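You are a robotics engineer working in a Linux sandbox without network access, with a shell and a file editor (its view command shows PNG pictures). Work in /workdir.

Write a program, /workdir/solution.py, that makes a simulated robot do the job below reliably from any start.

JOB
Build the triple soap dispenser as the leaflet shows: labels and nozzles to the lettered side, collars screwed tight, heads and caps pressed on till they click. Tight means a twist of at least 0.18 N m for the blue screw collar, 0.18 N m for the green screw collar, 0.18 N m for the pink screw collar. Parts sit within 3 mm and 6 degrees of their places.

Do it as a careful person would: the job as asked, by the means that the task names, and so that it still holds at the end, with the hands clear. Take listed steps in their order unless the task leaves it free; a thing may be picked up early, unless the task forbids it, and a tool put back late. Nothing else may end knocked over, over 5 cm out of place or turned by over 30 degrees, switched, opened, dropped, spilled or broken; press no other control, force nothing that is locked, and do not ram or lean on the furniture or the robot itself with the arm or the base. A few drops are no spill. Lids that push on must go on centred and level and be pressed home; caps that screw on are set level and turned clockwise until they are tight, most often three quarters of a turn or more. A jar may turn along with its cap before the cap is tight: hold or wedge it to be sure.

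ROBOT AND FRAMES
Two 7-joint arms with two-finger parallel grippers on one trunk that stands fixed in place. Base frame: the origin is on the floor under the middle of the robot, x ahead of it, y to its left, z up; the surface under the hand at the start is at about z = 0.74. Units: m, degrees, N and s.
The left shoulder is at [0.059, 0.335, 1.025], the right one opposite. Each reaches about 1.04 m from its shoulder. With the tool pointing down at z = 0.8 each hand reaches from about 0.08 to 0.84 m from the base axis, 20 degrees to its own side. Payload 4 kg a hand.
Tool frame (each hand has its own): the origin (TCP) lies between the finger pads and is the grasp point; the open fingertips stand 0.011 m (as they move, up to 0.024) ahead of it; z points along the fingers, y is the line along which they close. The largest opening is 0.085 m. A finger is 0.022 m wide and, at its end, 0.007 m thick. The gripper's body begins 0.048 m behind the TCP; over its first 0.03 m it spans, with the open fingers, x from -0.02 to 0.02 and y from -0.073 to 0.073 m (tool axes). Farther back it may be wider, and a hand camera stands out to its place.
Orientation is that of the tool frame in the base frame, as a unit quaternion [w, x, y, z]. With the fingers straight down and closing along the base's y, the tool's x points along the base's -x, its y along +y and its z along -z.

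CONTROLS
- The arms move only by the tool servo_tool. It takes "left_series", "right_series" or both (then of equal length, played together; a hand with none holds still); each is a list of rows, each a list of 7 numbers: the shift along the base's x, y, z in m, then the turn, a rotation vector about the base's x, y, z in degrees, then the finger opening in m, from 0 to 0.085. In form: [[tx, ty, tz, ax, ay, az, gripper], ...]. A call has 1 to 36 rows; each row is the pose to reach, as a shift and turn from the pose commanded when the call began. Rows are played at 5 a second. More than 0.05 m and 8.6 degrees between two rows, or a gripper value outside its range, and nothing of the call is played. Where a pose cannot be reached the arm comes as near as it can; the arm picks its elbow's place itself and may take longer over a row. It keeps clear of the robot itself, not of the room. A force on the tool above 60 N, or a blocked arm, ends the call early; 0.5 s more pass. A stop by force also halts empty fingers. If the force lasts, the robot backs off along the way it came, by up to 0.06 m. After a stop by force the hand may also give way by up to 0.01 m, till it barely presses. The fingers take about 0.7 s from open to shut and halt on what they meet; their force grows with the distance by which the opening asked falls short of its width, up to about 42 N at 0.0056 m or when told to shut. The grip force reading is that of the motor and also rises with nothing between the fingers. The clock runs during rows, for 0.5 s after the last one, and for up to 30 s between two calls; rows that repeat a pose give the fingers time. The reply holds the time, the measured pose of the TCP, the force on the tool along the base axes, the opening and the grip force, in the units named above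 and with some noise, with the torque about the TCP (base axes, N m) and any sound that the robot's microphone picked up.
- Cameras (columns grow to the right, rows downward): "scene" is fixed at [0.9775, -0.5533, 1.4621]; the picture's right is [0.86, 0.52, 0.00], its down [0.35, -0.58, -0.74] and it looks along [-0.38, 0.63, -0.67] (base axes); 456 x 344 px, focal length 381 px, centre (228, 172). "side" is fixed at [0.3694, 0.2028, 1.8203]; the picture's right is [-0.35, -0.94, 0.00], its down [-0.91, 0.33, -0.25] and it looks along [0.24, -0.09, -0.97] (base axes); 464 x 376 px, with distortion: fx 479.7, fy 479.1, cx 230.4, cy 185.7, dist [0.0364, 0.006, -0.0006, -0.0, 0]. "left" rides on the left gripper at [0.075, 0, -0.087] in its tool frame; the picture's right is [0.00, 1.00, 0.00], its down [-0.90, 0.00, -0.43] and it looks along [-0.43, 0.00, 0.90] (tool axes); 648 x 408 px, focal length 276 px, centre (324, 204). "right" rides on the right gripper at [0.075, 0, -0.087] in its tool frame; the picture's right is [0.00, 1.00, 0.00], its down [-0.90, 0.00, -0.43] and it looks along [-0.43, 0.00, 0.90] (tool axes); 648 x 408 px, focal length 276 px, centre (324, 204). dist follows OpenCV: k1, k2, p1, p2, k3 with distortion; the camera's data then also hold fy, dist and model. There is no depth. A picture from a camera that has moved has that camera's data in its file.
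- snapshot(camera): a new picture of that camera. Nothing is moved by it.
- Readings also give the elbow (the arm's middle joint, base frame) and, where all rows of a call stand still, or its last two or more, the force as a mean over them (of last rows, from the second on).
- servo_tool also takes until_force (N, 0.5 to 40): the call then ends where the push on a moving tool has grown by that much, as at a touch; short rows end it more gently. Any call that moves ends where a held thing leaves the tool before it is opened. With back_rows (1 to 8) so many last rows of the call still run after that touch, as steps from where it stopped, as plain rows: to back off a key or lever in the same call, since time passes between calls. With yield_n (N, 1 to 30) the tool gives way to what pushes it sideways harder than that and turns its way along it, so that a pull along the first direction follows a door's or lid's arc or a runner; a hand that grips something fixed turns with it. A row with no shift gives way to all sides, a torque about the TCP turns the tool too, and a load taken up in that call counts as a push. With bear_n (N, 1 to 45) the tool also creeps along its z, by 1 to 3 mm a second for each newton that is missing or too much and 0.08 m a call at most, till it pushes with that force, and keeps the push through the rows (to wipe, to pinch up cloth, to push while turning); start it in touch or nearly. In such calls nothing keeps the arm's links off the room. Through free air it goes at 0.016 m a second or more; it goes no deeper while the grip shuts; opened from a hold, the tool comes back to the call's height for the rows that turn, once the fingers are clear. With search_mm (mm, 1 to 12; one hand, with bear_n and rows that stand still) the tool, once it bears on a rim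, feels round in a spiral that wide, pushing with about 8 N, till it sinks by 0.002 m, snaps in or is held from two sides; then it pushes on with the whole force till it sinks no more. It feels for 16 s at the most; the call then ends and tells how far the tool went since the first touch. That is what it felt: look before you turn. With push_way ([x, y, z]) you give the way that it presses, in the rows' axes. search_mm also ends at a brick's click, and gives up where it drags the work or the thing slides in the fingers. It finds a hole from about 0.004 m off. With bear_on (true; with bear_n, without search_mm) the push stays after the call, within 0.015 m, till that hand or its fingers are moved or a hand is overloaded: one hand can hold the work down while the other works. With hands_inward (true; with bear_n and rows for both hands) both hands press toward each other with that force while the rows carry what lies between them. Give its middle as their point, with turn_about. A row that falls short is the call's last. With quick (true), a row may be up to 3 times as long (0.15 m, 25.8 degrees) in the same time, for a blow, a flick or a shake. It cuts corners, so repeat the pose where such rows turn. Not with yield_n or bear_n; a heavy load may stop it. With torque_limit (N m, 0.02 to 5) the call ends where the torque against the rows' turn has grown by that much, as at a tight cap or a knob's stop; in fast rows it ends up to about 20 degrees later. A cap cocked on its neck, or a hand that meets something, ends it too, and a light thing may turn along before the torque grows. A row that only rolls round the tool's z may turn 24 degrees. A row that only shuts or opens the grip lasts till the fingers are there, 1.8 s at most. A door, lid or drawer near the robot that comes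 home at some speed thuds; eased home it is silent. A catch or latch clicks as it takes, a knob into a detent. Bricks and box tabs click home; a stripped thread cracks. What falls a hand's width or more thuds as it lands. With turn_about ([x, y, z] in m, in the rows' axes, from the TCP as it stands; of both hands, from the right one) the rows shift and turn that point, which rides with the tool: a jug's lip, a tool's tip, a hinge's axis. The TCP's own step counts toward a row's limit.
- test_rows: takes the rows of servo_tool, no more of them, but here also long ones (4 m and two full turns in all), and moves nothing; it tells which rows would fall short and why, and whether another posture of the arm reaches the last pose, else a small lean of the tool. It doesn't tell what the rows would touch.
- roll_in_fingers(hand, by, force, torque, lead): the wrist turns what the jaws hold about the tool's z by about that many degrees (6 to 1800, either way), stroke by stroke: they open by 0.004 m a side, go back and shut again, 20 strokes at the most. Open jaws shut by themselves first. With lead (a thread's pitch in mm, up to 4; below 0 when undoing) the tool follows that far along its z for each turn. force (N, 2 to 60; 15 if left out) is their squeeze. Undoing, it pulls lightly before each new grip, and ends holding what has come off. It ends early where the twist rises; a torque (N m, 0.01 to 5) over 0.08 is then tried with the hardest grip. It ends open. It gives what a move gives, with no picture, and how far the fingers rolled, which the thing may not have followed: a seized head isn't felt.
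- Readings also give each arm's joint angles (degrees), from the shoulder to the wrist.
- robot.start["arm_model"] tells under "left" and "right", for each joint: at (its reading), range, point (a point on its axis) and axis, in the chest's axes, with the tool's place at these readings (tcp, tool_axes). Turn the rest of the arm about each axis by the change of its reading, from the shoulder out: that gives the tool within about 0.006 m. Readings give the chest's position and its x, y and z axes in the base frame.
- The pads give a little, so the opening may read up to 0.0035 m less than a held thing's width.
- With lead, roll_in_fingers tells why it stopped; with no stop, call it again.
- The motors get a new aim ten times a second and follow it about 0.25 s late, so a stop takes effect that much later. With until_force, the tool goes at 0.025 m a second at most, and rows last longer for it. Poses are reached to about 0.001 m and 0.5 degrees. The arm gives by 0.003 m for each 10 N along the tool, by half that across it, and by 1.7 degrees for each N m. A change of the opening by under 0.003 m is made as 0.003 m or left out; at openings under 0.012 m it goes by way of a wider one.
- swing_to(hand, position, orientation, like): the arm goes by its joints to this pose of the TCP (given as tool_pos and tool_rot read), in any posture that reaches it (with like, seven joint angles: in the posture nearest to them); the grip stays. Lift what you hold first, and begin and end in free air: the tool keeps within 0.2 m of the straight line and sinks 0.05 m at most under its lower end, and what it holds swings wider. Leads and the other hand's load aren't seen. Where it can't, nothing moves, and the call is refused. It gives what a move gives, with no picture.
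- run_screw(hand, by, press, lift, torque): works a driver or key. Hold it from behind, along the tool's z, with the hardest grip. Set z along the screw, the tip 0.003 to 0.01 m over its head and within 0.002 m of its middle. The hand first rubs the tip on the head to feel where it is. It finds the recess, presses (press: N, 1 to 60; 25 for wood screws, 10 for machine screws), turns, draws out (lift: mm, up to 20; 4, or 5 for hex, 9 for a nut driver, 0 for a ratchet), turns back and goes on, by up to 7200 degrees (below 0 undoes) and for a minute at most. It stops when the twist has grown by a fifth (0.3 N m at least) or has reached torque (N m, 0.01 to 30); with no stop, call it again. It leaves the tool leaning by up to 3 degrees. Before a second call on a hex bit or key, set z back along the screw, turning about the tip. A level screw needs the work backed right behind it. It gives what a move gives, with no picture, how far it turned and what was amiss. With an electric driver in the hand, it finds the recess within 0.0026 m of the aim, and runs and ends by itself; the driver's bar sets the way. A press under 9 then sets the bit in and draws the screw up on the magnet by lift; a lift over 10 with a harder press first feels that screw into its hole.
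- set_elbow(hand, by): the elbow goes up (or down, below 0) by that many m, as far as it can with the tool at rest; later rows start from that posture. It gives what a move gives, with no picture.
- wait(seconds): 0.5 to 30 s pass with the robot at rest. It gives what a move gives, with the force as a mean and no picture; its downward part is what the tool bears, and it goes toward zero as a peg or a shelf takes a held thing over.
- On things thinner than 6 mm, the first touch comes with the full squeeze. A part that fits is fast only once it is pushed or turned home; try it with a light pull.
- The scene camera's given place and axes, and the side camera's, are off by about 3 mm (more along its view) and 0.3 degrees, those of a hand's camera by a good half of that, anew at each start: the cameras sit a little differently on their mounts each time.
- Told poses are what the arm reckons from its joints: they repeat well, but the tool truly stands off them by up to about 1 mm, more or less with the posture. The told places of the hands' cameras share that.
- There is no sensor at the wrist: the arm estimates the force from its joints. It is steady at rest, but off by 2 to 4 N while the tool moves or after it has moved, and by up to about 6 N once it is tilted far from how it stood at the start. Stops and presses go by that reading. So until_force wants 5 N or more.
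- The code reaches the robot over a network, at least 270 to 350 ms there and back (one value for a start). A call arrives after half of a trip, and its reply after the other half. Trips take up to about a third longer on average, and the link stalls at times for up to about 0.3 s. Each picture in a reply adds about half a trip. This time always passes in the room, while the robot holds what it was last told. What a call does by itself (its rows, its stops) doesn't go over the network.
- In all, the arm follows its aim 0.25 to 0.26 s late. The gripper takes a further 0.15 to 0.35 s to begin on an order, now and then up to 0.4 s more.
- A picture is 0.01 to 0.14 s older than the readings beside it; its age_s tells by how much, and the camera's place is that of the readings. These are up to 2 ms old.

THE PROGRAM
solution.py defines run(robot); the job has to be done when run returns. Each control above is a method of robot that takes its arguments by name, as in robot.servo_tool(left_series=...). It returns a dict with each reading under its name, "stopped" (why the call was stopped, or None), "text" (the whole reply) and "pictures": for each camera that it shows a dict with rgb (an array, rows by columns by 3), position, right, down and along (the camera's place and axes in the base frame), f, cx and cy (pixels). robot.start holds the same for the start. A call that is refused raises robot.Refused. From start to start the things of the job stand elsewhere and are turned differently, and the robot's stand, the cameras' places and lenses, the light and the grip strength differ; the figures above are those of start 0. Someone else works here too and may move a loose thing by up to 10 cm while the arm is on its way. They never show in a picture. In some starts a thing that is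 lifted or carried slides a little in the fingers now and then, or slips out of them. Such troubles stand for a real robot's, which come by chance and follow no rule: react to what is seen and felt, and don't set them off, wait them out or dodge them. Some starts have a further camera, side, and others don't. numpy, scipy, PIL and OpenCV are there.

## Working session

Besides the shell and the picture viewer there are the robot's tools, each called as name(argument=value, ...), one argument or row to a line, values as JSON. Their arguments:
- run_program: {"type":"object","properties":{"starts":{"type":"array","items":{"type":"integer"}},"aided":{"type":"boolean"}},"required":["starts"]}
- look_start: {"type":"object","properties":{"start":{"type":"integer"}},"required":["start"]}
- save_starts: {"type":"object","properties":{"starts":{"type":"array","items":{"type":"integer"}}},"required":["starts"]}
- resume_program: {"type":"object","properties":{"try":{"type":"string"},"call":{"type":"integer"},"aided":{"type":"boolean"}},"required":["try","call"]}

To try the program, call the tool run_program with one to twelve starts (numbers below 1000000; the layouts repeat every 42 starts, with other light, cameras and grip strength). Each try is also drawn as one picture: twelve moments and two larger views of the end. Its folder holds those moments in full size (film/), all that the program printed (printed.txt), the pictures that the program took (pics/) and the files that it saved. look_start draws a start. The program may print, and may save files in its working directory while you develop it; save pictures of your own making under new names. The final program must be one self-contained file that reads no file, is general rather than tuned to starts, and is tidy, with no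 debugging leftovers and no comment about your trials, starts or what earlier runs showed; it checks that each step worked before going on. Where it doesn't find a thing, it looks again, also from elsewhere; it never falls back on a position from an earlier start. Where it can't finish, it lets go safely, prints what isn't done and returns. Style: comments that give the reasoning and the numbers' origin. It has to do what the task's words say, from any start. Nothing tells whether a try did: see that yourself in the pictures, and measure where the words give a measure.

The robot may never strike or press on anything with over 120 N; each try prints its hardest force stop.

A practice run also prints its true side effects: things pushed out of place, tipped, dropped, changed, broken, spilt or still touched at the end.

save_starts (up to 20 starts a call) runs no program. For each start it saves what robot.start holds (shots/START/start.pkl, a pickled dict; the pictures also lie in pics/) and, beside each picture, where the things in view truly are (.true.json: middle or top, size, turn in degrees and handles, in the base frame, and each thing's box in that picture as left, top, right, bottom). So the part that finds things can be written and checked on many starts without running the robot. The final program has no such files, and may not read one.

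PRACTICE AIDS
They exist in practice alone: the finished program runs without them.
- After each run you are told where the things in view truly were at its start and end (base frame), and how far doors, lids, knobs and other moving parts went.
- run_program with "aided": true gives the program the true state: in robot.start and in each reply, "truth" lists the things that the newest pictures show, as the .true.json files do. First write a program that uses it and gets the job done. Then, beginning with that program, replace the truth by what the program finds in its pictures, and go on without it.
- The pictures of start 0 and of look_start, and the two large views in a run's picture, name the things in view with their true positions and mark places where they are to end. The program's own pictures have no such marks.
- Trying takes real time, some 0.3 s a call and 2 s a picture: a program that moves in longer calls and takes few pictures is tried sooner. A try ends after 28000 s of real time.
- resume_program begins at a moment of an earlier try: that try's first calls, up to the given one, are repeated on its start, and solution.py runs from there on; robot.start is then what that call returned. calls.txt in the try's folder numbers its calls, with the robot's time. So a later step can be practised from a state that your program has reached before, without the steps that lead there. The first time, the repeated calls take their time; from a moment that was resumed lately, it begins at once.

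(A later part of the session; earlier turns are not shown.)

run_program(
  starts=[100,101,102,103,104,105,106,107,108,109,110,111],
  aided=true,
)

```text
start 100: the program ran to its end; ended at 525 s after 296 calls; force stops 0; side effects: none; picture: runs/021_start100/film.png
truly, at the start (base frame, m): dispenser stand middle [0.568, 0.045, 0.796], turned -88.0 degrees; blue dispenser bottle middle [0.707, 0.169, 0.796], turned -37.0 degrees; pump insert middle [0.71, -0.13, 0.812], turned -104.0 degrees; green dispenser bottle middle [0.552, 0.532, 0.796], turned 15.0 degrees; pump insert middle [0.698, -0.179, 0.812], turned -104.0 degrees; pink dispenser bottle middle [0.466, 0.083, 0.796], turned 84.0 degrees; pump insert middle [0.687, -0.228, 0.812], turned -104.0 degrees; yoke plate middle [0.516, 0.341, 0.758], turned -91.0 degrees; blue screw collar middle [0.699, -0.013, 0.749], turned -127.0 degrees; blue pump head middle [0.548, -0.19, 0.75], turned 71.0 degrees; green screw collar middle [0.661, -0.373, 0.749], turned 166.0 degrees; green pump head middle [0.393, -0.085, 0.75], turned -21.0 degrees; pink screw collar middle [0.843, -0.249, 0.749], turned -137.0 degrees; pink pump head middle [0.46, -0.001, 0.75], turned 96.0 degrees; lock cap middle [0.74, 0.294, 0.749], turned 59.0 degrees; lock cap middle [0.418, 0.145, 0.749], turned -3.0 degrees
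truly, at the end (base frame, m): dispenser stand middle [0.568, 0.045, 0.796], turned -88.0 degrees; blue dispenser bottle middle [0.565, 0.113, 0.804], turned -88.0 degrees; pump insert middle [0.71, -0.13, 0.812], turned -104.0 degrees; green dispenser bottle middle [0.568, 0.046, 0.804], turned -89.0 degrees; pump insert middle [0.698, -0.179, 0.812], turned -104.0 degrees; pink dispenser bottle middle [0.49, -0.217, 0.764], turned -86.0 degrees; pump insert middle [0.687, -0.228, 0.812], turned -104.0 degrees; yoke plate middle [0.516, 0.341, 0.758], turned -91.0 degrees; blue screw collar middle [0.699, -0.013, 0.749], turned -127.0 degrees; blue pump head middle [0.551, -0.188, 0.75], turned 67.0 degrees; green screw collar middle [0.661, -0.373, 0.749], turned 166.0 degrees; green pump head middle [0.393, -0.085, 0.75], turned -21.0 degrees; pink screw collar middle [0.843, -0.249, 0.749], turned -137.0 degrees; pink pump head middle [0.46, -0.001, 0.75], turned 96.0 degrees; lock cap middle [0.418, 0.145, 0.749], turned -3.0 degrees; yoke rest middle [0.516, 0.341, 0.747], turned -91.0 degrees
Not done: the last 13 steps, because the pink bottle is nowhere to be seen
t 524.4 fitted 2

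start 101: the program ran to its end; ended at 1075 s after 508 calls; force stops 0; side effects: none; picture: runs/021_start101/film.png
truly, at the start (base frame, m): dispenser stand middle [0.54, -0.153, 0.796], turned 109.0 degrees; blue dispenser bottle middle [0.73, 0.207, 0.796], turned 20.0 degrees; pump insert middle [0.686, -0.387, 0.812], turned -79.0 degrees; green dispenser bottle middle [0.705, 0.12, 0.796], turned 172.0 degrees; pump insert middle [0.696, -0.436, 0.812], turned -79.0 degrees; pink dispenser bottle middle [0.455, 0.065, 0.796], turned -112.0 degrees; pump insert middle [0.706, -0.485, 0.812], turned -79.0 degrees; yoke plate middle [0.556, 0.213, 0.758], turned -95.0 degrees; blue screw collar middle [0.493, -0.548, 0.749], turned 64.0 degrees; blue pump head middle [0.427, -0.479, 0.75], turned 143.0 degrees; green screw collar middle [0.751, -0.277, 0.749], turned -79.0 degrees; green pump head middle [0.729, -0.173, 0.75], turned -144.0 degrees; pink screw collar middle [0.795, -0.109, 0.749], turned -148.0 degrees; pink pump head middle [0.814, -0.505, 0.75], turned 63.0 degrees; lock cap middle [0.659, -0.032, 0.749], turned 108.0 degrees; lock cap middle [0.724, 0.37, 0.749], turned -165.0 degrees
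truly, at the end (base frame, m): dispenser stand middle [0.54, -0.154, 0.796], turned 109.0 degrees; blue dispenser bottle middle [0.563, -0.218, 0.804], turned 109.0 degrees; pump insert middle [0.562, -0.219, 0.843], turned -56.0 degrees; green dispenser bottle middle [0.541, -0.154, 0.804], turned 109.0 degrees; pump insert middle [0.519, -0.089, 0.843], turned -45.0 degrees; pink dispenser bottle middle [0.519, -0.089, 0.804], turned 106.0 degrees; pump insert middle [0.541, -0.154, 0.843], turned -42.0 degrees; yoke plate middle [0.54, -0.154, 0.838], turned -71.0 degrees; blue screw collar middle [0.563, -0.218, 0.857], turned 86.0 degrees; blue pump head middle [0.574, -0.214, 0.902], turned 108.0 degrees; green screw collar middle [0.541, -0.154, 0.857], turned -68.0 degrees; green pump head middle [0.553, -0.15, 0.902], turned 108.0 degrees; pink screw collar middle [0.519, -0.089, 0.857], turned -160.0 degrees; pink pump head middle [0.814, -0.505, 0.75], turned 63.0 degrees; lock cap middle [0.577, -0.262, 0.851], turned 81.0 degrees; lock cap middle [0.504, -0.046, 0.851], turned 153.0 degrees
Not done: the last 1 steps, because too many setbacks
t 1074.5 fitted 14

start 102: the program ran to its end; ended at 1044 s after 513 calls; force stops 0; side effects: none; picture: runs/021_start102/film.png
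truly, at the start (base frame, m): dispenser stand middle [0.674, 0.098, 0.796], turned 83.0 degrees; blue dispenser bottle middle [0.538, 0.156, 0.796], turned -146.0 degrees; pump insert middle [0.75, -0.207, 0.812], turned -103.0 degrees; green dispenser bottle middle [0.706, 0.404, 0.796], turned -133.0 degrees; pump insert middle [0.739, -0.256, 0.812], turned -103.0 degrees; pink dispenser bottle middle [0.775, 0.256, 0.796], turned 79.0 degrees; pump insert middle [0.728, -0.305, 0.812], turned -103.0 degrees; yoke plate middle [0.563, 0.334, 0.758], turned -83.0 degrees; blue screw collar middle [0.578, -0.127, 0.749], turned -8.0 degrees; blue pump head middle [0.477, -0.084, 0.75], turned -60.0 degrees; green screw collar middle [0.623, -0.254, 0.749], turned 103.0 degrees; green pump head middle [0.462, -0.381, 0.75], turned 111.0 degrees; pink screw collar middle [0.507, 0.036, 0.749], turned -133.0 degrees; pink pump head middle [0.54, -0.282, 0.75], turned 81.0 degrees; lock cap middle [0.399, 0.275, 0.749], turned 168.0 degrees; lock cap middle [0.637, 0.38, 0.749], turned 105.0 degrees
truly, at the end (base frame, m): dispenser stand middle [0.675, 0.098, 0.796], turned 83.0 degrees; blue dispenser bottle middle [0.667, 0.03, 0.804], turned 82.0 degrees; pump insert middle [0.667, 0.031, 0.843], turned -83.0 degrees; green dispenser bottle middle [0.675, 0.098, 0.804], turned 82.0 degrees; pump insert middle [0.683, 0.165, 0.843], turned -66.0 degrees; pink dispenser bottle middle [0.683, 0.165, 0.804], turned 83.0 degrees; pump insert middle [0.675, 0.098, 0.843], turned -68.0 degrees; yoke plate middle [0.676, 0.098, 0.838], turned -97.0 degrees; blue screw collar middle [0.667, 0.03, 0.857], turned -12.0 degrees; blue pump head middle [0.679, 0.029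, 0.902], turned 83.0 degrees; green screw collar middle [0.675, 0.098, 0.857], turned 119.0 degrees; green pump head middle [0.687, 0.097, 0.902], turned 84.0 degrees; pink screw collar middle [0.683, 0.165, 0.857], turned -119.0 degrees; pink pump head middle [0.695, 0.164, 0.902], turned 84.0 degrees; lock cap middle [0.661, -0.015, 0.851], turned 130.0 degrees; lock cap middle [0.688, 0.211, 0.851], turned 83.0 degrees
t 1044.0 fitted 15

start 103: the program ran to its end; ended at 1451 s after 744 calls; force stops 0; side effects: none; picture: runs/021_start103/film.png
truly, at the start (base frame, m): dispenser stand middle [0.595, -0.094, 0.796], turned -35.0 degrees; blue dispenser bottle middle [0.779, 0.024, 0.796], turned 29.0 degrees; pump insert middle [0.572, -0.352, 0.812], turned -90.0 degrees; green dispenser bottle middle [0.687, 0.091, 0.796], turned 88.0 degrees; pump insert middle [0.572, -0.402, 0.812], turned -90.0 degrees; pink dispenser bottle middle [0.654, 0.213, 0.796], turned 101.0 degrees; pump insert middle [0.573, -0.452, 0.812], turned -90.0 degrees; yoke plate middle [0.57, 0.19, 0.758], turned -90.0 degrees; blue screw collar middle [0.774, -0.199, 0.749], turned 22.0 degrees; blue pump head middle [0.492, -0.476, 0.75], turned 45.0 degrees; green screw collar middle [0.535, -0.243, 0.749], turned -145.0 degrees; green pump head middle [0.623, -0.244, 0.75], turned -113.0 degrees; pink screw collar middle [0.79, -0.075, 0.749], turned -62.0 degrees; pink pump head middle [0.721, -0.27, 0.75], turned -154.0 degrees; lock cap middle [0.696, 0.154, 0.749], turned 60.0 degrees; lock cap middle [0.489, 0.102, 0.749], turned -20.0 degrees
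truly, at the end (base frame, m): dispenser stand middle [0.596, -0.094, 0.796], turned -35.0 degrees; blue dispenser bottle middle [0.541, -0.055, 0.804], turned -35.0 degrees; pump insert middle [0.596, -0.094, 0.843], turned -81.0 degrees; green dispenser bottle middle [0.596, -0.094, 0.804], turned -36.0 degrees; pump insert middle [0.652, -0.133, 0.843], turned -67.0 degrees; pink dispenser bottle middle [0.652, -0.133, 0.804], turned -35.0 degrees; pump insert middle [0.541, -0.055, 0.843], turned -52.0 degrees; yoke plate middle [0.596, -0.094, 0.838], turned -35.0 degrees; blue screw collar middle [0.541, -0.055, 0.857], turned 22.0 degrees; blue pump head middle [0.533, -0.064, 0.902], turned -39.0 degrees; green screw collar middle [0.596, -0.094, 0.857], turned -151.0 degrees; green pump head middle [0.589, -0.104, 0.902], turned -35.0 degrees; pink screw collar middle [0.652, -0.133, 0.857], turned -78.0 degrees; pink pump head middle [0.452, -0.19, 0.75], turned 137.0 degrees; lock cap middle [0.689, -0.16, 0.851], turned 42.0 degrees; lock cap middle [0.502, -0.028, 0.851], turned -25.0 degrees
Not done: the last 1 steps, because too many setbacks
t 1451.2 fitted 14

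start 104: the program ran to its end; ended at 1139 s after 598 calls; force stops 0; side effects: none; picture: runs/021_start104/film.png
truly, at the start (base frame, m): dispenser stand middle [0.54, -0.043, 0.796], turned -91.0 degrees; blue dispenser bottle middle [0.695, 0.201, 0.796], turned 163.0 degrees; pump insert middle [0.598, -0.26, 0.812], turned -86.0 degrees; green dispenser bottle middle [0.677, 0.369, 0.796], turned 22.0 degrees; pump insert middle [0.601, -0.309, 0.812], turned -86.0 degrees; pink dispenser bottle middle [0.635, -0.157, 0.796], turned -55.0 degrees; pump insert middle [0.604, -0.359, 0.812], turned -86.0 degrees; yoke plate middle [0.556, 0.27, 0.758], turned -78.0 degrees; blue screw collar middle [0.663, -0.034, 0.749], turned 108.0 degrees; blue pump head middle [0.404, -0.389, 0.75], turned 121.0 degrees; green screw collar middle [0.493, -0.289, 0.749], turned -141.0 degrees; green pump head middle [0.519, -0.42, 0.75], turned -163.0 degrees; pink screw collar middle [0.738, -0.163, 0.749], turned -68.0 degrees; pink pump head middle [0.445, -0.037, 0.75], turned 61.0 degrees; lock cap middle [0.44, 0.274, 0.749], turned -111.0 degrees; lock cap middle [0.417, 0.026, 0.749], turned 57.0 degrees
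truly, at the end (base frame, m): dispenser stand middle [0.541, -0.044, 0.796], turned -91.0 degrees; blue dispenser bottle middle [0.542, 0.024, 0.804], turned -93.0 degrees; pump insert middle [0.542, -0.044, 0.843], turned -54.0 degrees; green dispenser bottle middle [0.542, -0.044, 0.804], turned -91.0 degrees; pump insert middle [0.541, -0.111, 0.843], turned -61.0 degrees; pink dispenser bottle middle [0.541, -0.112, 0.804], turned -90.0 degrees; pump insert middle [0.542, 0.024, 0.843], turned -48.0 degrees; yoke plate middle [0.542, -0.044, 0.838], turned -91.0 degrees; blue screw collar middle [0.542, 0.024, 0.857], turned 106.0 degrees; blue pump head middle [0.404, -0.389, 0.75], turned 121.0 degrees; green screw collar middle [0.401, 0.06, 0.749], turned -99.0 degrees; green pump head middle [0.519, -0.42, 0.75], turned -163.0 degrees; pink screw collar middle [0.738, -0.163, 0.749], turned -68.0 degrees; pink pump head middle [0.445, -0.037, 0.75], turned 61.0 degrees; lock cap middle [0.539, -0.158, 0.851], turned -128.0 degrees; lock cap middle [0.543, 0.07, 0.851], turned 71.0 degrees
Not done: the last 5 steps, because too many setbacks
t 1138.4 fitted 10

start 105: the program ran to its end; ended at 299 s after 136 calls; force stops 0; side effects: none; picture: runs/021_start105/film.png
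truly, at the start (base frame, m): dispenser stand middle [0.66, -0.01, 0.796], turned -90.0 degrees; blue dispenser bottle middle [0.751, 0.113, 0.796], turned -105.0 degrees; pump insert middle [0.752, -0.208, 0.812], turned -86.0 degrees; green dispenser bottle middle [0.509, 0.325, 0.796], turned -72.0 degrees; pump insert middle [0.755, -0.258, 0.812], turned -86.0 degrees; pink dispenser bottle middle [0.761, -0.034, 0.796], turned -171.0 degrees; pump insert middle [0.759, -0.308, 0.812], turned -86.0 degrees; yoke plate middle [0.637, 0.336, 0.758], turned -85.0 degrees; blue screw collar middle [0.624, -0.191, 0.749], turned -7.0 degrees; blue pump head middle [0.647, -0.383, 0.75], turned -115.0 degrees; green screw collar middle [0.6, -0.318, 0.749], turned -127.0 degrees; green pump head middle [0.495, -0.033, 0.75], turned -20.0 degrees; pink screw collar middle [0.503, -0.23, 0.749], turned -173.0 degrees; pink pump head middle [0.581, -0.056, 0.75], turned -151.0 degrees; lock cap middle [0.749, 0.175, 0.749], turned -134.0 degrees; lock cap middle [0.709, 0.325, 0.749], turned 82.0 degrees
truly, at the end (base frame, m): dispenser stand middle [0.66, -0.01, 0.796], turned -90.0 degrees; blue dispenser bottle middle [0.66, 0.058, 0.804], turned -91.0 degrees; pump insert middle [0.752, -0.208, 0.812], turned -86.0 degrees; green dispenser bottle middle [0.66, -0.01, 0.804], turned -90.0 degrees; pump insert middle [0.755, -0.258, 0.812], turned -86.0 degrees; pink dispenser bottle middle [0.723, -0.049, 0.785], turned 180.0 degrees; pump insert middle [0.759, -0.308, 0.812], turned -86.0 degrees; yoke plate middle [0.637, 0.336, 0.758], turned -85.0 degrees; blue screw collar middle [0.624, -0.191, 0.749], turned -7.0 degrees; blue pump head middle [0.647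, -0.383, 0.75], turned -115.0 degrees; green screw collar middle [0.6, -0.318, 0.749], turned -127.0 degrees; green pump head middle [0.495, -0.033, 0.75], turned -20.0 degrees; pink screw collar middle [0.503, -0.23, 0.749], turned -173.0 degrees; pink pump head middle [0.581, -0.056, 0.75], turned -151.0 degrees; lock cap middle [0.749, 0.175, 0.749], turned -134.0 degrees; lock cap middle [0.709, 0.325, 0.749], turned 82.0 degrees
Not done: the last 13 steps, because the pink bottle is nowhere to be seen
t 299.0 fitted 2

start 106: the program ran to its end; ended at 474 s after 244 calls; force stops 0; side effects: none; picture: runs/021_start106/film.png
truly, at the start (base frame, m): dispenser stand middle [0.479, 0.081, 0.796], turned -173.0 degrees; blue dispenser bottle middle [0.585, 0.214, 0.796], turned 138.0 degrees; pump insert middle [0.521, -0.287, 0.812], turned -84.0 degrees; green dispenser bottle middle [0.323, 0.44, 0.796], turned -88.0 degrees; pump insert middle [0.527, -0.336, 0.812], turned -84.0 degrees; pink dispenser bottle middle [0.277, 0.094, 0.796], turned 76.0 degrees; pump insert middle [0.532, -0.386, 0.812], turned -84.0 degrees; yoke plate middle [0.404, 0.283, 0.758], turned -90.0 degrees; blue screw collar middle [0.59, -0.463, 0.749], turned 129.0 degrees; blue pump head middle [0.437, -0.108, 0.75], turned -141.0 degrees; green screw collar middle [0.58, -0.107, 0.749], turned 126.0 degrees; green pump head middle [0.399, -0.299, 0.75], turned -82.0 degrees; pink screw collar middle [0.331, -0.193, 0.749], turned 58.0 degrees; pink pump head middle [0.331, -0.485, 0.75], turned 24.0 degrees; lock cap middle [0.271, 0.24, 0.749], turned 64.0 degrees; lock cap middle [0.553, 0.442, 0.749], turned -141.0 degrees
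truly, at the end (base frame, m): dispenser stand middle [0.479, 0.081, 0.796], turned -173.0 degrees; blue dispenser bottle middle [0.546, 0.089, 0.804], turned -172.0 degrees; pump insert middle [0.382, -0.104, 0.751], turned -86.0 degrees; green dispenser bottle middle [0.479, 0.081, 0.804], turned -172.0 degrees; pump insert middle [0.478, 0.082, 0.843], turned -38.0 degrees; pink dispenser bottle middle [0.412, 0.074, 0.804], turned -174.0 degrees; pump insert middle [0.545, 0.09, 0.843], turned -38.0 degrees; yoke plate middle [0.48, 0.081, 0.838], turned -174.0 degrees; blue screw collar middle [0.59, -0.463, 0.749], turned 129.0 degrees; blue pump head middle [0.437, -0.108, 0.75], turned -141.0 degrees; green screw collar middle [0.58, -0.107, 0.749], turned 126.0 degrees; green pump head middle [0.399, -0.299, 0.75], turned -82.0 degrees; pink screw collar middle [0.331, -0.193, 0.749], turned 58.0 degrees; pink pump head middle [0.331, -0.485, 0.75], turned 24.0 degrees; lock cap middle [0.366, 0.068, 0.851], turned 41.0 degrees; lock cap middle [0.592, 0.094, 0.851], turned -179.0 degrees
CRASH ValueError('zero-size array to reduction operation minimum which has no identity')
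t 472.9 fitted 8

start 107: the program ran to its end; ended at 717 s after 384 calls; force stops 0; side effects: none; picture: runs/021_start107/film.png
truly, at the start (base frame, m): dispenser stand middle [0.474, 0.097, 0.796], turned -93.0 degrees; blue dispenser bottle middle [0.515, 0.499, 0.796], turned 21.0 degrees; pump insert middle [0.461, -0.151, 0.812], turned -87.0 degrees; green dispenser bottle middle [0.612, 0.306, 0.796], turned 147.0 degrees; pump insert middle [0.463, -0.201, 0.812], turned -87.0 degrees; pink dispenser bottle middle [0.625, 0.102, 0.796], turned 84.0 degrees; pump insert middle [0.466, -0.251, 0.812], turned -87.0 degrees; yoke plate middle [0.427, 0.391, 0.758], turned -85.0 degrees; blue screw collar middle [0.297, -0.013, 0.749], turned 31.0 degrees; blue pump head middle [0.363, 0.0, 0.75], turned -106.0 degrees; green screw collar middle [0.468, -0.071, 0.749], turned 99.0 degrees; green pump head middle [0.289, -0.166, 0.75], turned -135.0 degrees; pink screw collar middle [0.354, -0.092, 0.749], turned 155.0 degrees; pink pump head middle [0.447, -0.356, 0.75], turned 174.0 degrees; lock cap middle [0.27, 0.112, 0.749], turned -21.0 degrees; lock cap middle [0.301, 0.328, 0.749], turned 30.0 degrees
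truly, at the end (base frame, m): dispenser stand middle [0.474, 0.097, 0.796], turned -93.0 degrees; blue dispenser bottle middle [0.478, 0.165, 0.804], turned -96.0 degrees; pump insert middle [0.478, 0.166, 0.843], turned -66.0 degrees; green dispenser bottle middle [0.474, 0.097, 0.804], turned -93.0 degrees; pump insert middle [0.47, 0.03, 0.843], turned -63.0 degrees; pink dispenser bottle middle [0.47, 0.03, 0.804], turned -95.0 degrees; pump insert middle [0.474, 0.096, 0.843], turned -48.0 degrees; yoke plate middle [0.474, 0.097, 0.838], turned -93.0 degrees; blue screw collar middle [0.478, 0.165, 0.857], turned 44.0 degrees; blue pump head middle [0.363, 0.0, 0.75], turned -106.0 degrees; green screw collar middle [0.468, -0.071, 0.749], turned 99.0 degrees; green pump head middle [0.289, -0.166, 0.75], turned -135.0 degrees; pink screw collar middle [0.354, -0.092, 0.749], turned 155.0 degrees; pink pump head middle [0.447, -0.356, 0.75], turned 174.0 degrees; lock cap middle [0.467, -0.016, 0.851], turned -55.0 degrees; lock cap middle [0.481, 0.211, 0.851], turned 12.0 degrees
Not done: the last 5 steps, because too many setbacks
t 716.6 fitted 10

start 108: the program ran to its end; ended at 1130 s after 585 calls; force stops 0; side effects: none; picture: runs/021_start108/film.png
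truly, at the start (base frame, m): dispenser stand middle [0.666, -0.121, 0.796], turned -117.0 degrees; blue dispenser bottle middle [0.476, -0.017, 0.796], turned -99.0 degrees; pump insert middle [0.688, -0.324, 0.812], turned -75.0 degrees; green dispenser bottle middle [0.414, 0.202, 0.796], turned 146.0 degrees; pump insert middle [0.702, -0.372, 0.812], turned -75.0 degrees; pink dispenser bottle middle [0.69, 0.07, 0.796], turned -46.0 degrees; pump insert middle [0.715, -0.42, 0.812], turned -75.0 degrees; yoke plate middle [0.521, 0.195, 0.758], turned -91.0 degrees; blue screw collar middle [0.486, -0.517, 0.749], turned 104.0 degrees; blue pump head middle [0.461, -0.402, 0.75], turned 4.0 degrees; green screw collar middle [0.43, -0.208, 0.749], turned -90.0 degrees; green pump head middle [0.415, 0.093, 0.75], turned 6.0 degrees; pink screw collar middle [0.402, -0.396, 0.749], turned -70.0 degrees; pink pump head middle [0.605, -0.444, 0.75], turned -30.0 degrees; lock cap middle [0.54, -0.131, 0.749], turned 7.0 degrees; lock cap middle [0.61, 0.266, 0.749], turned -52.0 degrees
truly, at the end (base frame, m): dispenser stand middle [0.667, -0.121, 0.796], turned -117.0 degrees; blue dispenser bottle middle [0.698, -0.06, 0.804], turned -117.0 degrees; pump insert middle [0.667, -0.121, 0.843], turned -60.0 degrees; green dispenser bottle middle [0.667, -0.121, 0.804], turned -119.0 degrees; pump insert middle [0.636, -0.181, 0.843], turned -57.0 degrees; pink dispenser bottle middle [0.636, -0.181, 0.804], turned -117.0 degrees; pump insert middle [0.699, -0.06, 0.843], turned -43.0 degrees; yoke plate middle [0.667, -0.121, 0.838], turned -117.0 degrees; blue screw collar middle [0.698, -0.06, 0.857], turned 142.0 degrees; blue pump head middle [0.688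, -0.055, 0.902], turned -114.0 degrees; green screw collar middle [0.667, -0.121, 0.857], turned -86.0 degrees; green pump head middle [0.656, -0.115, 0.902], turned -117.0 degrees; pink screw collar middle [0.636, -0.181, 0.857], turned -47.0 degrees; pink pump head middle [0.625, -0.176, 0.902], turned -113.0 degrees; lock cap middle [0.719, -0.019, 0.851], turned 10.0 degrees; lock cap middle [0.614, -0.222, 0.851], turned -94.0 degrees
t 1129.8 fitted 15

start 109: the program ran to its end; ended at 408 s after 231 calls; force stops 0; side effects: none; picture: runs/021_start109/film.png
truly, at the start (base frame, m): dispenser stand middle [0.515, 0.055, 0.796], turned -93.0 degrees; blue dispenser bottle middle [0.59, 0.313, 0.796], turned -172.0 degrees; pump insert middle [0.497, -0.247, 0.812], turned -75.0 degrees; green dispenser bottle middle [0.656, 0.19, 0.796], turned -35.0 degrees; pump insert middle [0.51, -0.295, 0.812], turned -75.0 degrees; pink dispenser bottle middle [0.625, 0.099, 0.796], turned 14.0 degrees; pump insert middle [0.524, -0.343, 0.812], turned -75.0 degrees; yoke plate middle [0.419, 0.344, 0.758], turned -82.0 degrees; blue screw collar middle [0.52, -0.145, 0.749], turned -37.0 degrees; blue pump head middle [0.358, -0.391, 0.75], turned 15.0 degrees; green screw collar middle [0.664, 0.029, 0.749], turned 37.0 degrees; green pump head middle [0.407, -0.26, 0.75], turned -179.0 degrees; pink screw collar middle [0.395, 0.058, 0.749], turned 102.0 degrees; pink pump head middle [0.616, -0.225, 0.75], turned 3.0 degrees; lock cap middle [0.429, -0.015, 0.749], turned -106.0 degrees; lock cap middle [0.389, 0.167, 0.749], turned -78.0 degrees
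truly, at the end (base frame, m): dispenser stand middle [0.515, 0.055, 0.796], turned -93.0 degrees; blue dispenser bottle middle [0.518, 0.123, 0.804], turned -93.0 degrees; pump insert middle [0.497, -0.247, 0.812], turned -75.0 degrees; green dispenser bottle middle [0.514, 0.055, 0.804], turned -93.0 degrees; pump insert middle [0.51, -0.295, 0.812], turned -75.0 degrees; pink dispenser bottle middle [0.677, 0.136, 0.764], turned -112.0 degrees; pump insert middle [0.524, -0.343, 0.812], turned -75.0 degrees; yoke plate middle [0.419, 0.344, 0.758], turned -82.0 degrees; blue screw collar middle [0.52, -0.145, 0.749], turned -37.0 degrees; blue pump head middle [0.358, -0.391, 0.75], turned 15.0 degrees; green screw collar middle [0.664, 0.029, 0.749], turned 37.0 degrees; green pump head middle [0.407, -0.26, 0.75], turned -179.0 degrees; pink screw collar middle [0.395, 0.058, 0.749], turned 102.0 degrees; pink pump head middle [0.616, -0.225, 0.75], turned 3.0 degrees; lock cap middle [0.429, -0.015, 0.749], turned -106.0 degrees; lock cap middle [0.389, 0.167, 0.749], turned -78.0 degrees
Not done: the last 13 steps, because the pink bottle is nowhere to be seen
t 407.4 fitted 2

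start 110: the program ran to its end; ended at 1224 s after 616 calls; force stops 0; side effects: none; picture: runs/021_start110/film.png
truly, at the start (base frame, m): dispenser stand middle [0.54, 0.052, 0.796], turned -149.0 degrees; blue dispenser bottle middle [0.651, 0.356, 0.796], turned -160.0 degrees; pump insert middle [0.61, -0.149, 0.812], turned -112.0 degrees; green dispenser bottle middle [0.368, 0.464, 0.796], turned 55.0 degrees; pump insert middle [0.591, -0.195, 0.812], turned -112.0 degrees; pink dispenser bottle middle [0.578, 0.456, 0.796], turned 25.0 degrees; pump insert middle [0.573, -0.241, 0.812], turned -112.0 degrees; yoke plate middle [0.478, 0.418, 0.758], turned -95.0 degrees; blue screw collar middle [0.359, -0.046, 0.749], turned -42.0 degrees; blue pump head middle [0.396, -0.136, 0.75], turned -107.0 degrees; green screw collar middle [0.426, -0.39, 0.749], turned 49.0 degrees; green pump head middle [0.426, -0.279, 0.75], turned -5.0 degrees; pink screw collar middle [0.527, 0.201, 0.749], turned -125.0 degrees; pink pump head middle [0.337, -0.237, 0.75], turned 50.0 degrees; lock cap middle [0.381, 0.203, 0.749], turned -116.0 degrees; lock cap middle [0.377, 0.142, 0.749], turned 150.0 degrees
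truly, at the end (base frame, m): dispenser stand middle [0.54, 0.052, 0.796], turned -149.0 degrees; blue dispenser bottle middle [0.599, 0.088, 0.804], turned -150.0 degrees; pump insert middle [0.541, 0.052, 0.843], turned -88.0 degrees; green dispenser bottle middle [0.541, 0.052, 0.804], turned -149.0 degrees; pump insert middle [0.599, 0.088, 0.843], turned -92.0 degrees; pink dispenser bottle middle [0.483, 0.017, 0.804], turned -150.0 degrees; pump insert middle [0.483, 0.017, 0.843], turned -94.0 degrees; yoke plate middle [0.54, 0.052, 0.838], turned -149.0 degrees; blue screw collar middle [0.599, 0.088, 0.857], turned -27.0 degrees; blue pump head middle [0.593, 0.098, 0.902], turned -149.0 degrees; green screw collar middle [0.541, 0.052, 0.857], turned 83.0 degrees; green pump head middle [0.534, 0.062, 0.902], turned -144.0 degrees; pink screw collar middle [0.483, 0.017, 0.857], turned -166.0 degrees; pink pump head middle [0.476, 0.027, 0.902], turned -149.0 degrees; lock cap middle [0.443, -0.007, 0.851], turned -128.0 degrees; lock cap middle [0.638, 0.112, 0.851], turned 167.0 degrees
t 1223.8 fitted 15

start 111: the program ran to its end; ended at 1266 s after 602 calls; force stops 0; side effects: none; picture: runs/021_start111/film.png
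truly, at the start (base frame, m): dispenser stand middle [0.575, -0.075, 0.796], turned 121.0 degrees; blue dispenser bottle middle [0.277, 0.243, 0.796], turned 136.0 degrees; pump insert middle [0.515, -0.306, 0.812], turned -115.0 degrees; green dispenser bottle middle [0.588, 0.204, 0.796], turned -59.0 degrees; pump insert middle [0.494, -0.351, 0.812], turned -115.0 degrees; pink dispenser bottle middle [0.392, -0.123, 0.796], turned 158.0 degrees; pump insert middle [0.473, -0.396, 0.812], turned -115.0 degrees; yoke plate middle [0.381, 0.191, 0.758], turned -90.0 degrees; blue screw collar middle [0.371, -0.469, 0.749], turned 136.0 degrees; blue pump head middle [0.349, -0.363, 0.75], turned 92.0 degrees; green screw collar middle [0.373, -0.034, 0.749], turned -9.0 degrees; green pump head middle [0.318, -0.257, 0.75], turned 167.0 degrees; pink screw collar middle [0.32, -0.157, 0.749], turned -73.0 degrees; pink pump head middle [0.302, -0.026, 0.75], turned -17.0 degrees; lock cap middle [0.31, 0.175, 0.749], turned 149.0 degrees; lock cap middle [0.431, -0.036, 0.749], turned 30.0 degrees
truly, at the end (base frame, m): dispenser stand middle [0.576, -0.075, 0.796], turned 121.0 degrees; blue dispenser bottle middle [0.611, -0.133, 0.804], turned 120.0 degrees; pump insert middle [0.541, -0.017, 0.843], turned -87.0 degrees; green dispenser bottle middle [0.576, -0.075, 0.804], turned 120.0 degrees; pump insert middle [0.576, -0.076, 0.843], turned -91.0 degrees; pink dispenser bottle middle [0.541, -0.017, 0.804], turned 121.0 degrees; pump insert middle [0.611, -0.134, 0.843], turned -104.0 degrees; yoke plate middle [0.576, -0.075, 0.838], turned -59.0 degrees; blue screw collar middle [0.611, -0.133, 0.857], turned 169.0 degrees; blue pump head middle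 [0.621, -0.127, 0.902], turned 122.0 degrees; green screw collar middle [0.576, -0.075, 0.857], turned -33.0 degrees; green pump head middle [0.586, -0.069, 0.902], turned 121.0 degrees; pink screw collar middle [0.541, -0.017, 0.857], turned -51.0 degrees; pink pump head middle [0.551, -0.011, 0.902], turned 119.0 degrees; lock cap middle [0.635, -0.172, 0.851], turned 104.0 degrees; lock cap middle [0.516, 0.022, 0.851], turned 78.0 degrees
t 1265.6 fitted 15
```

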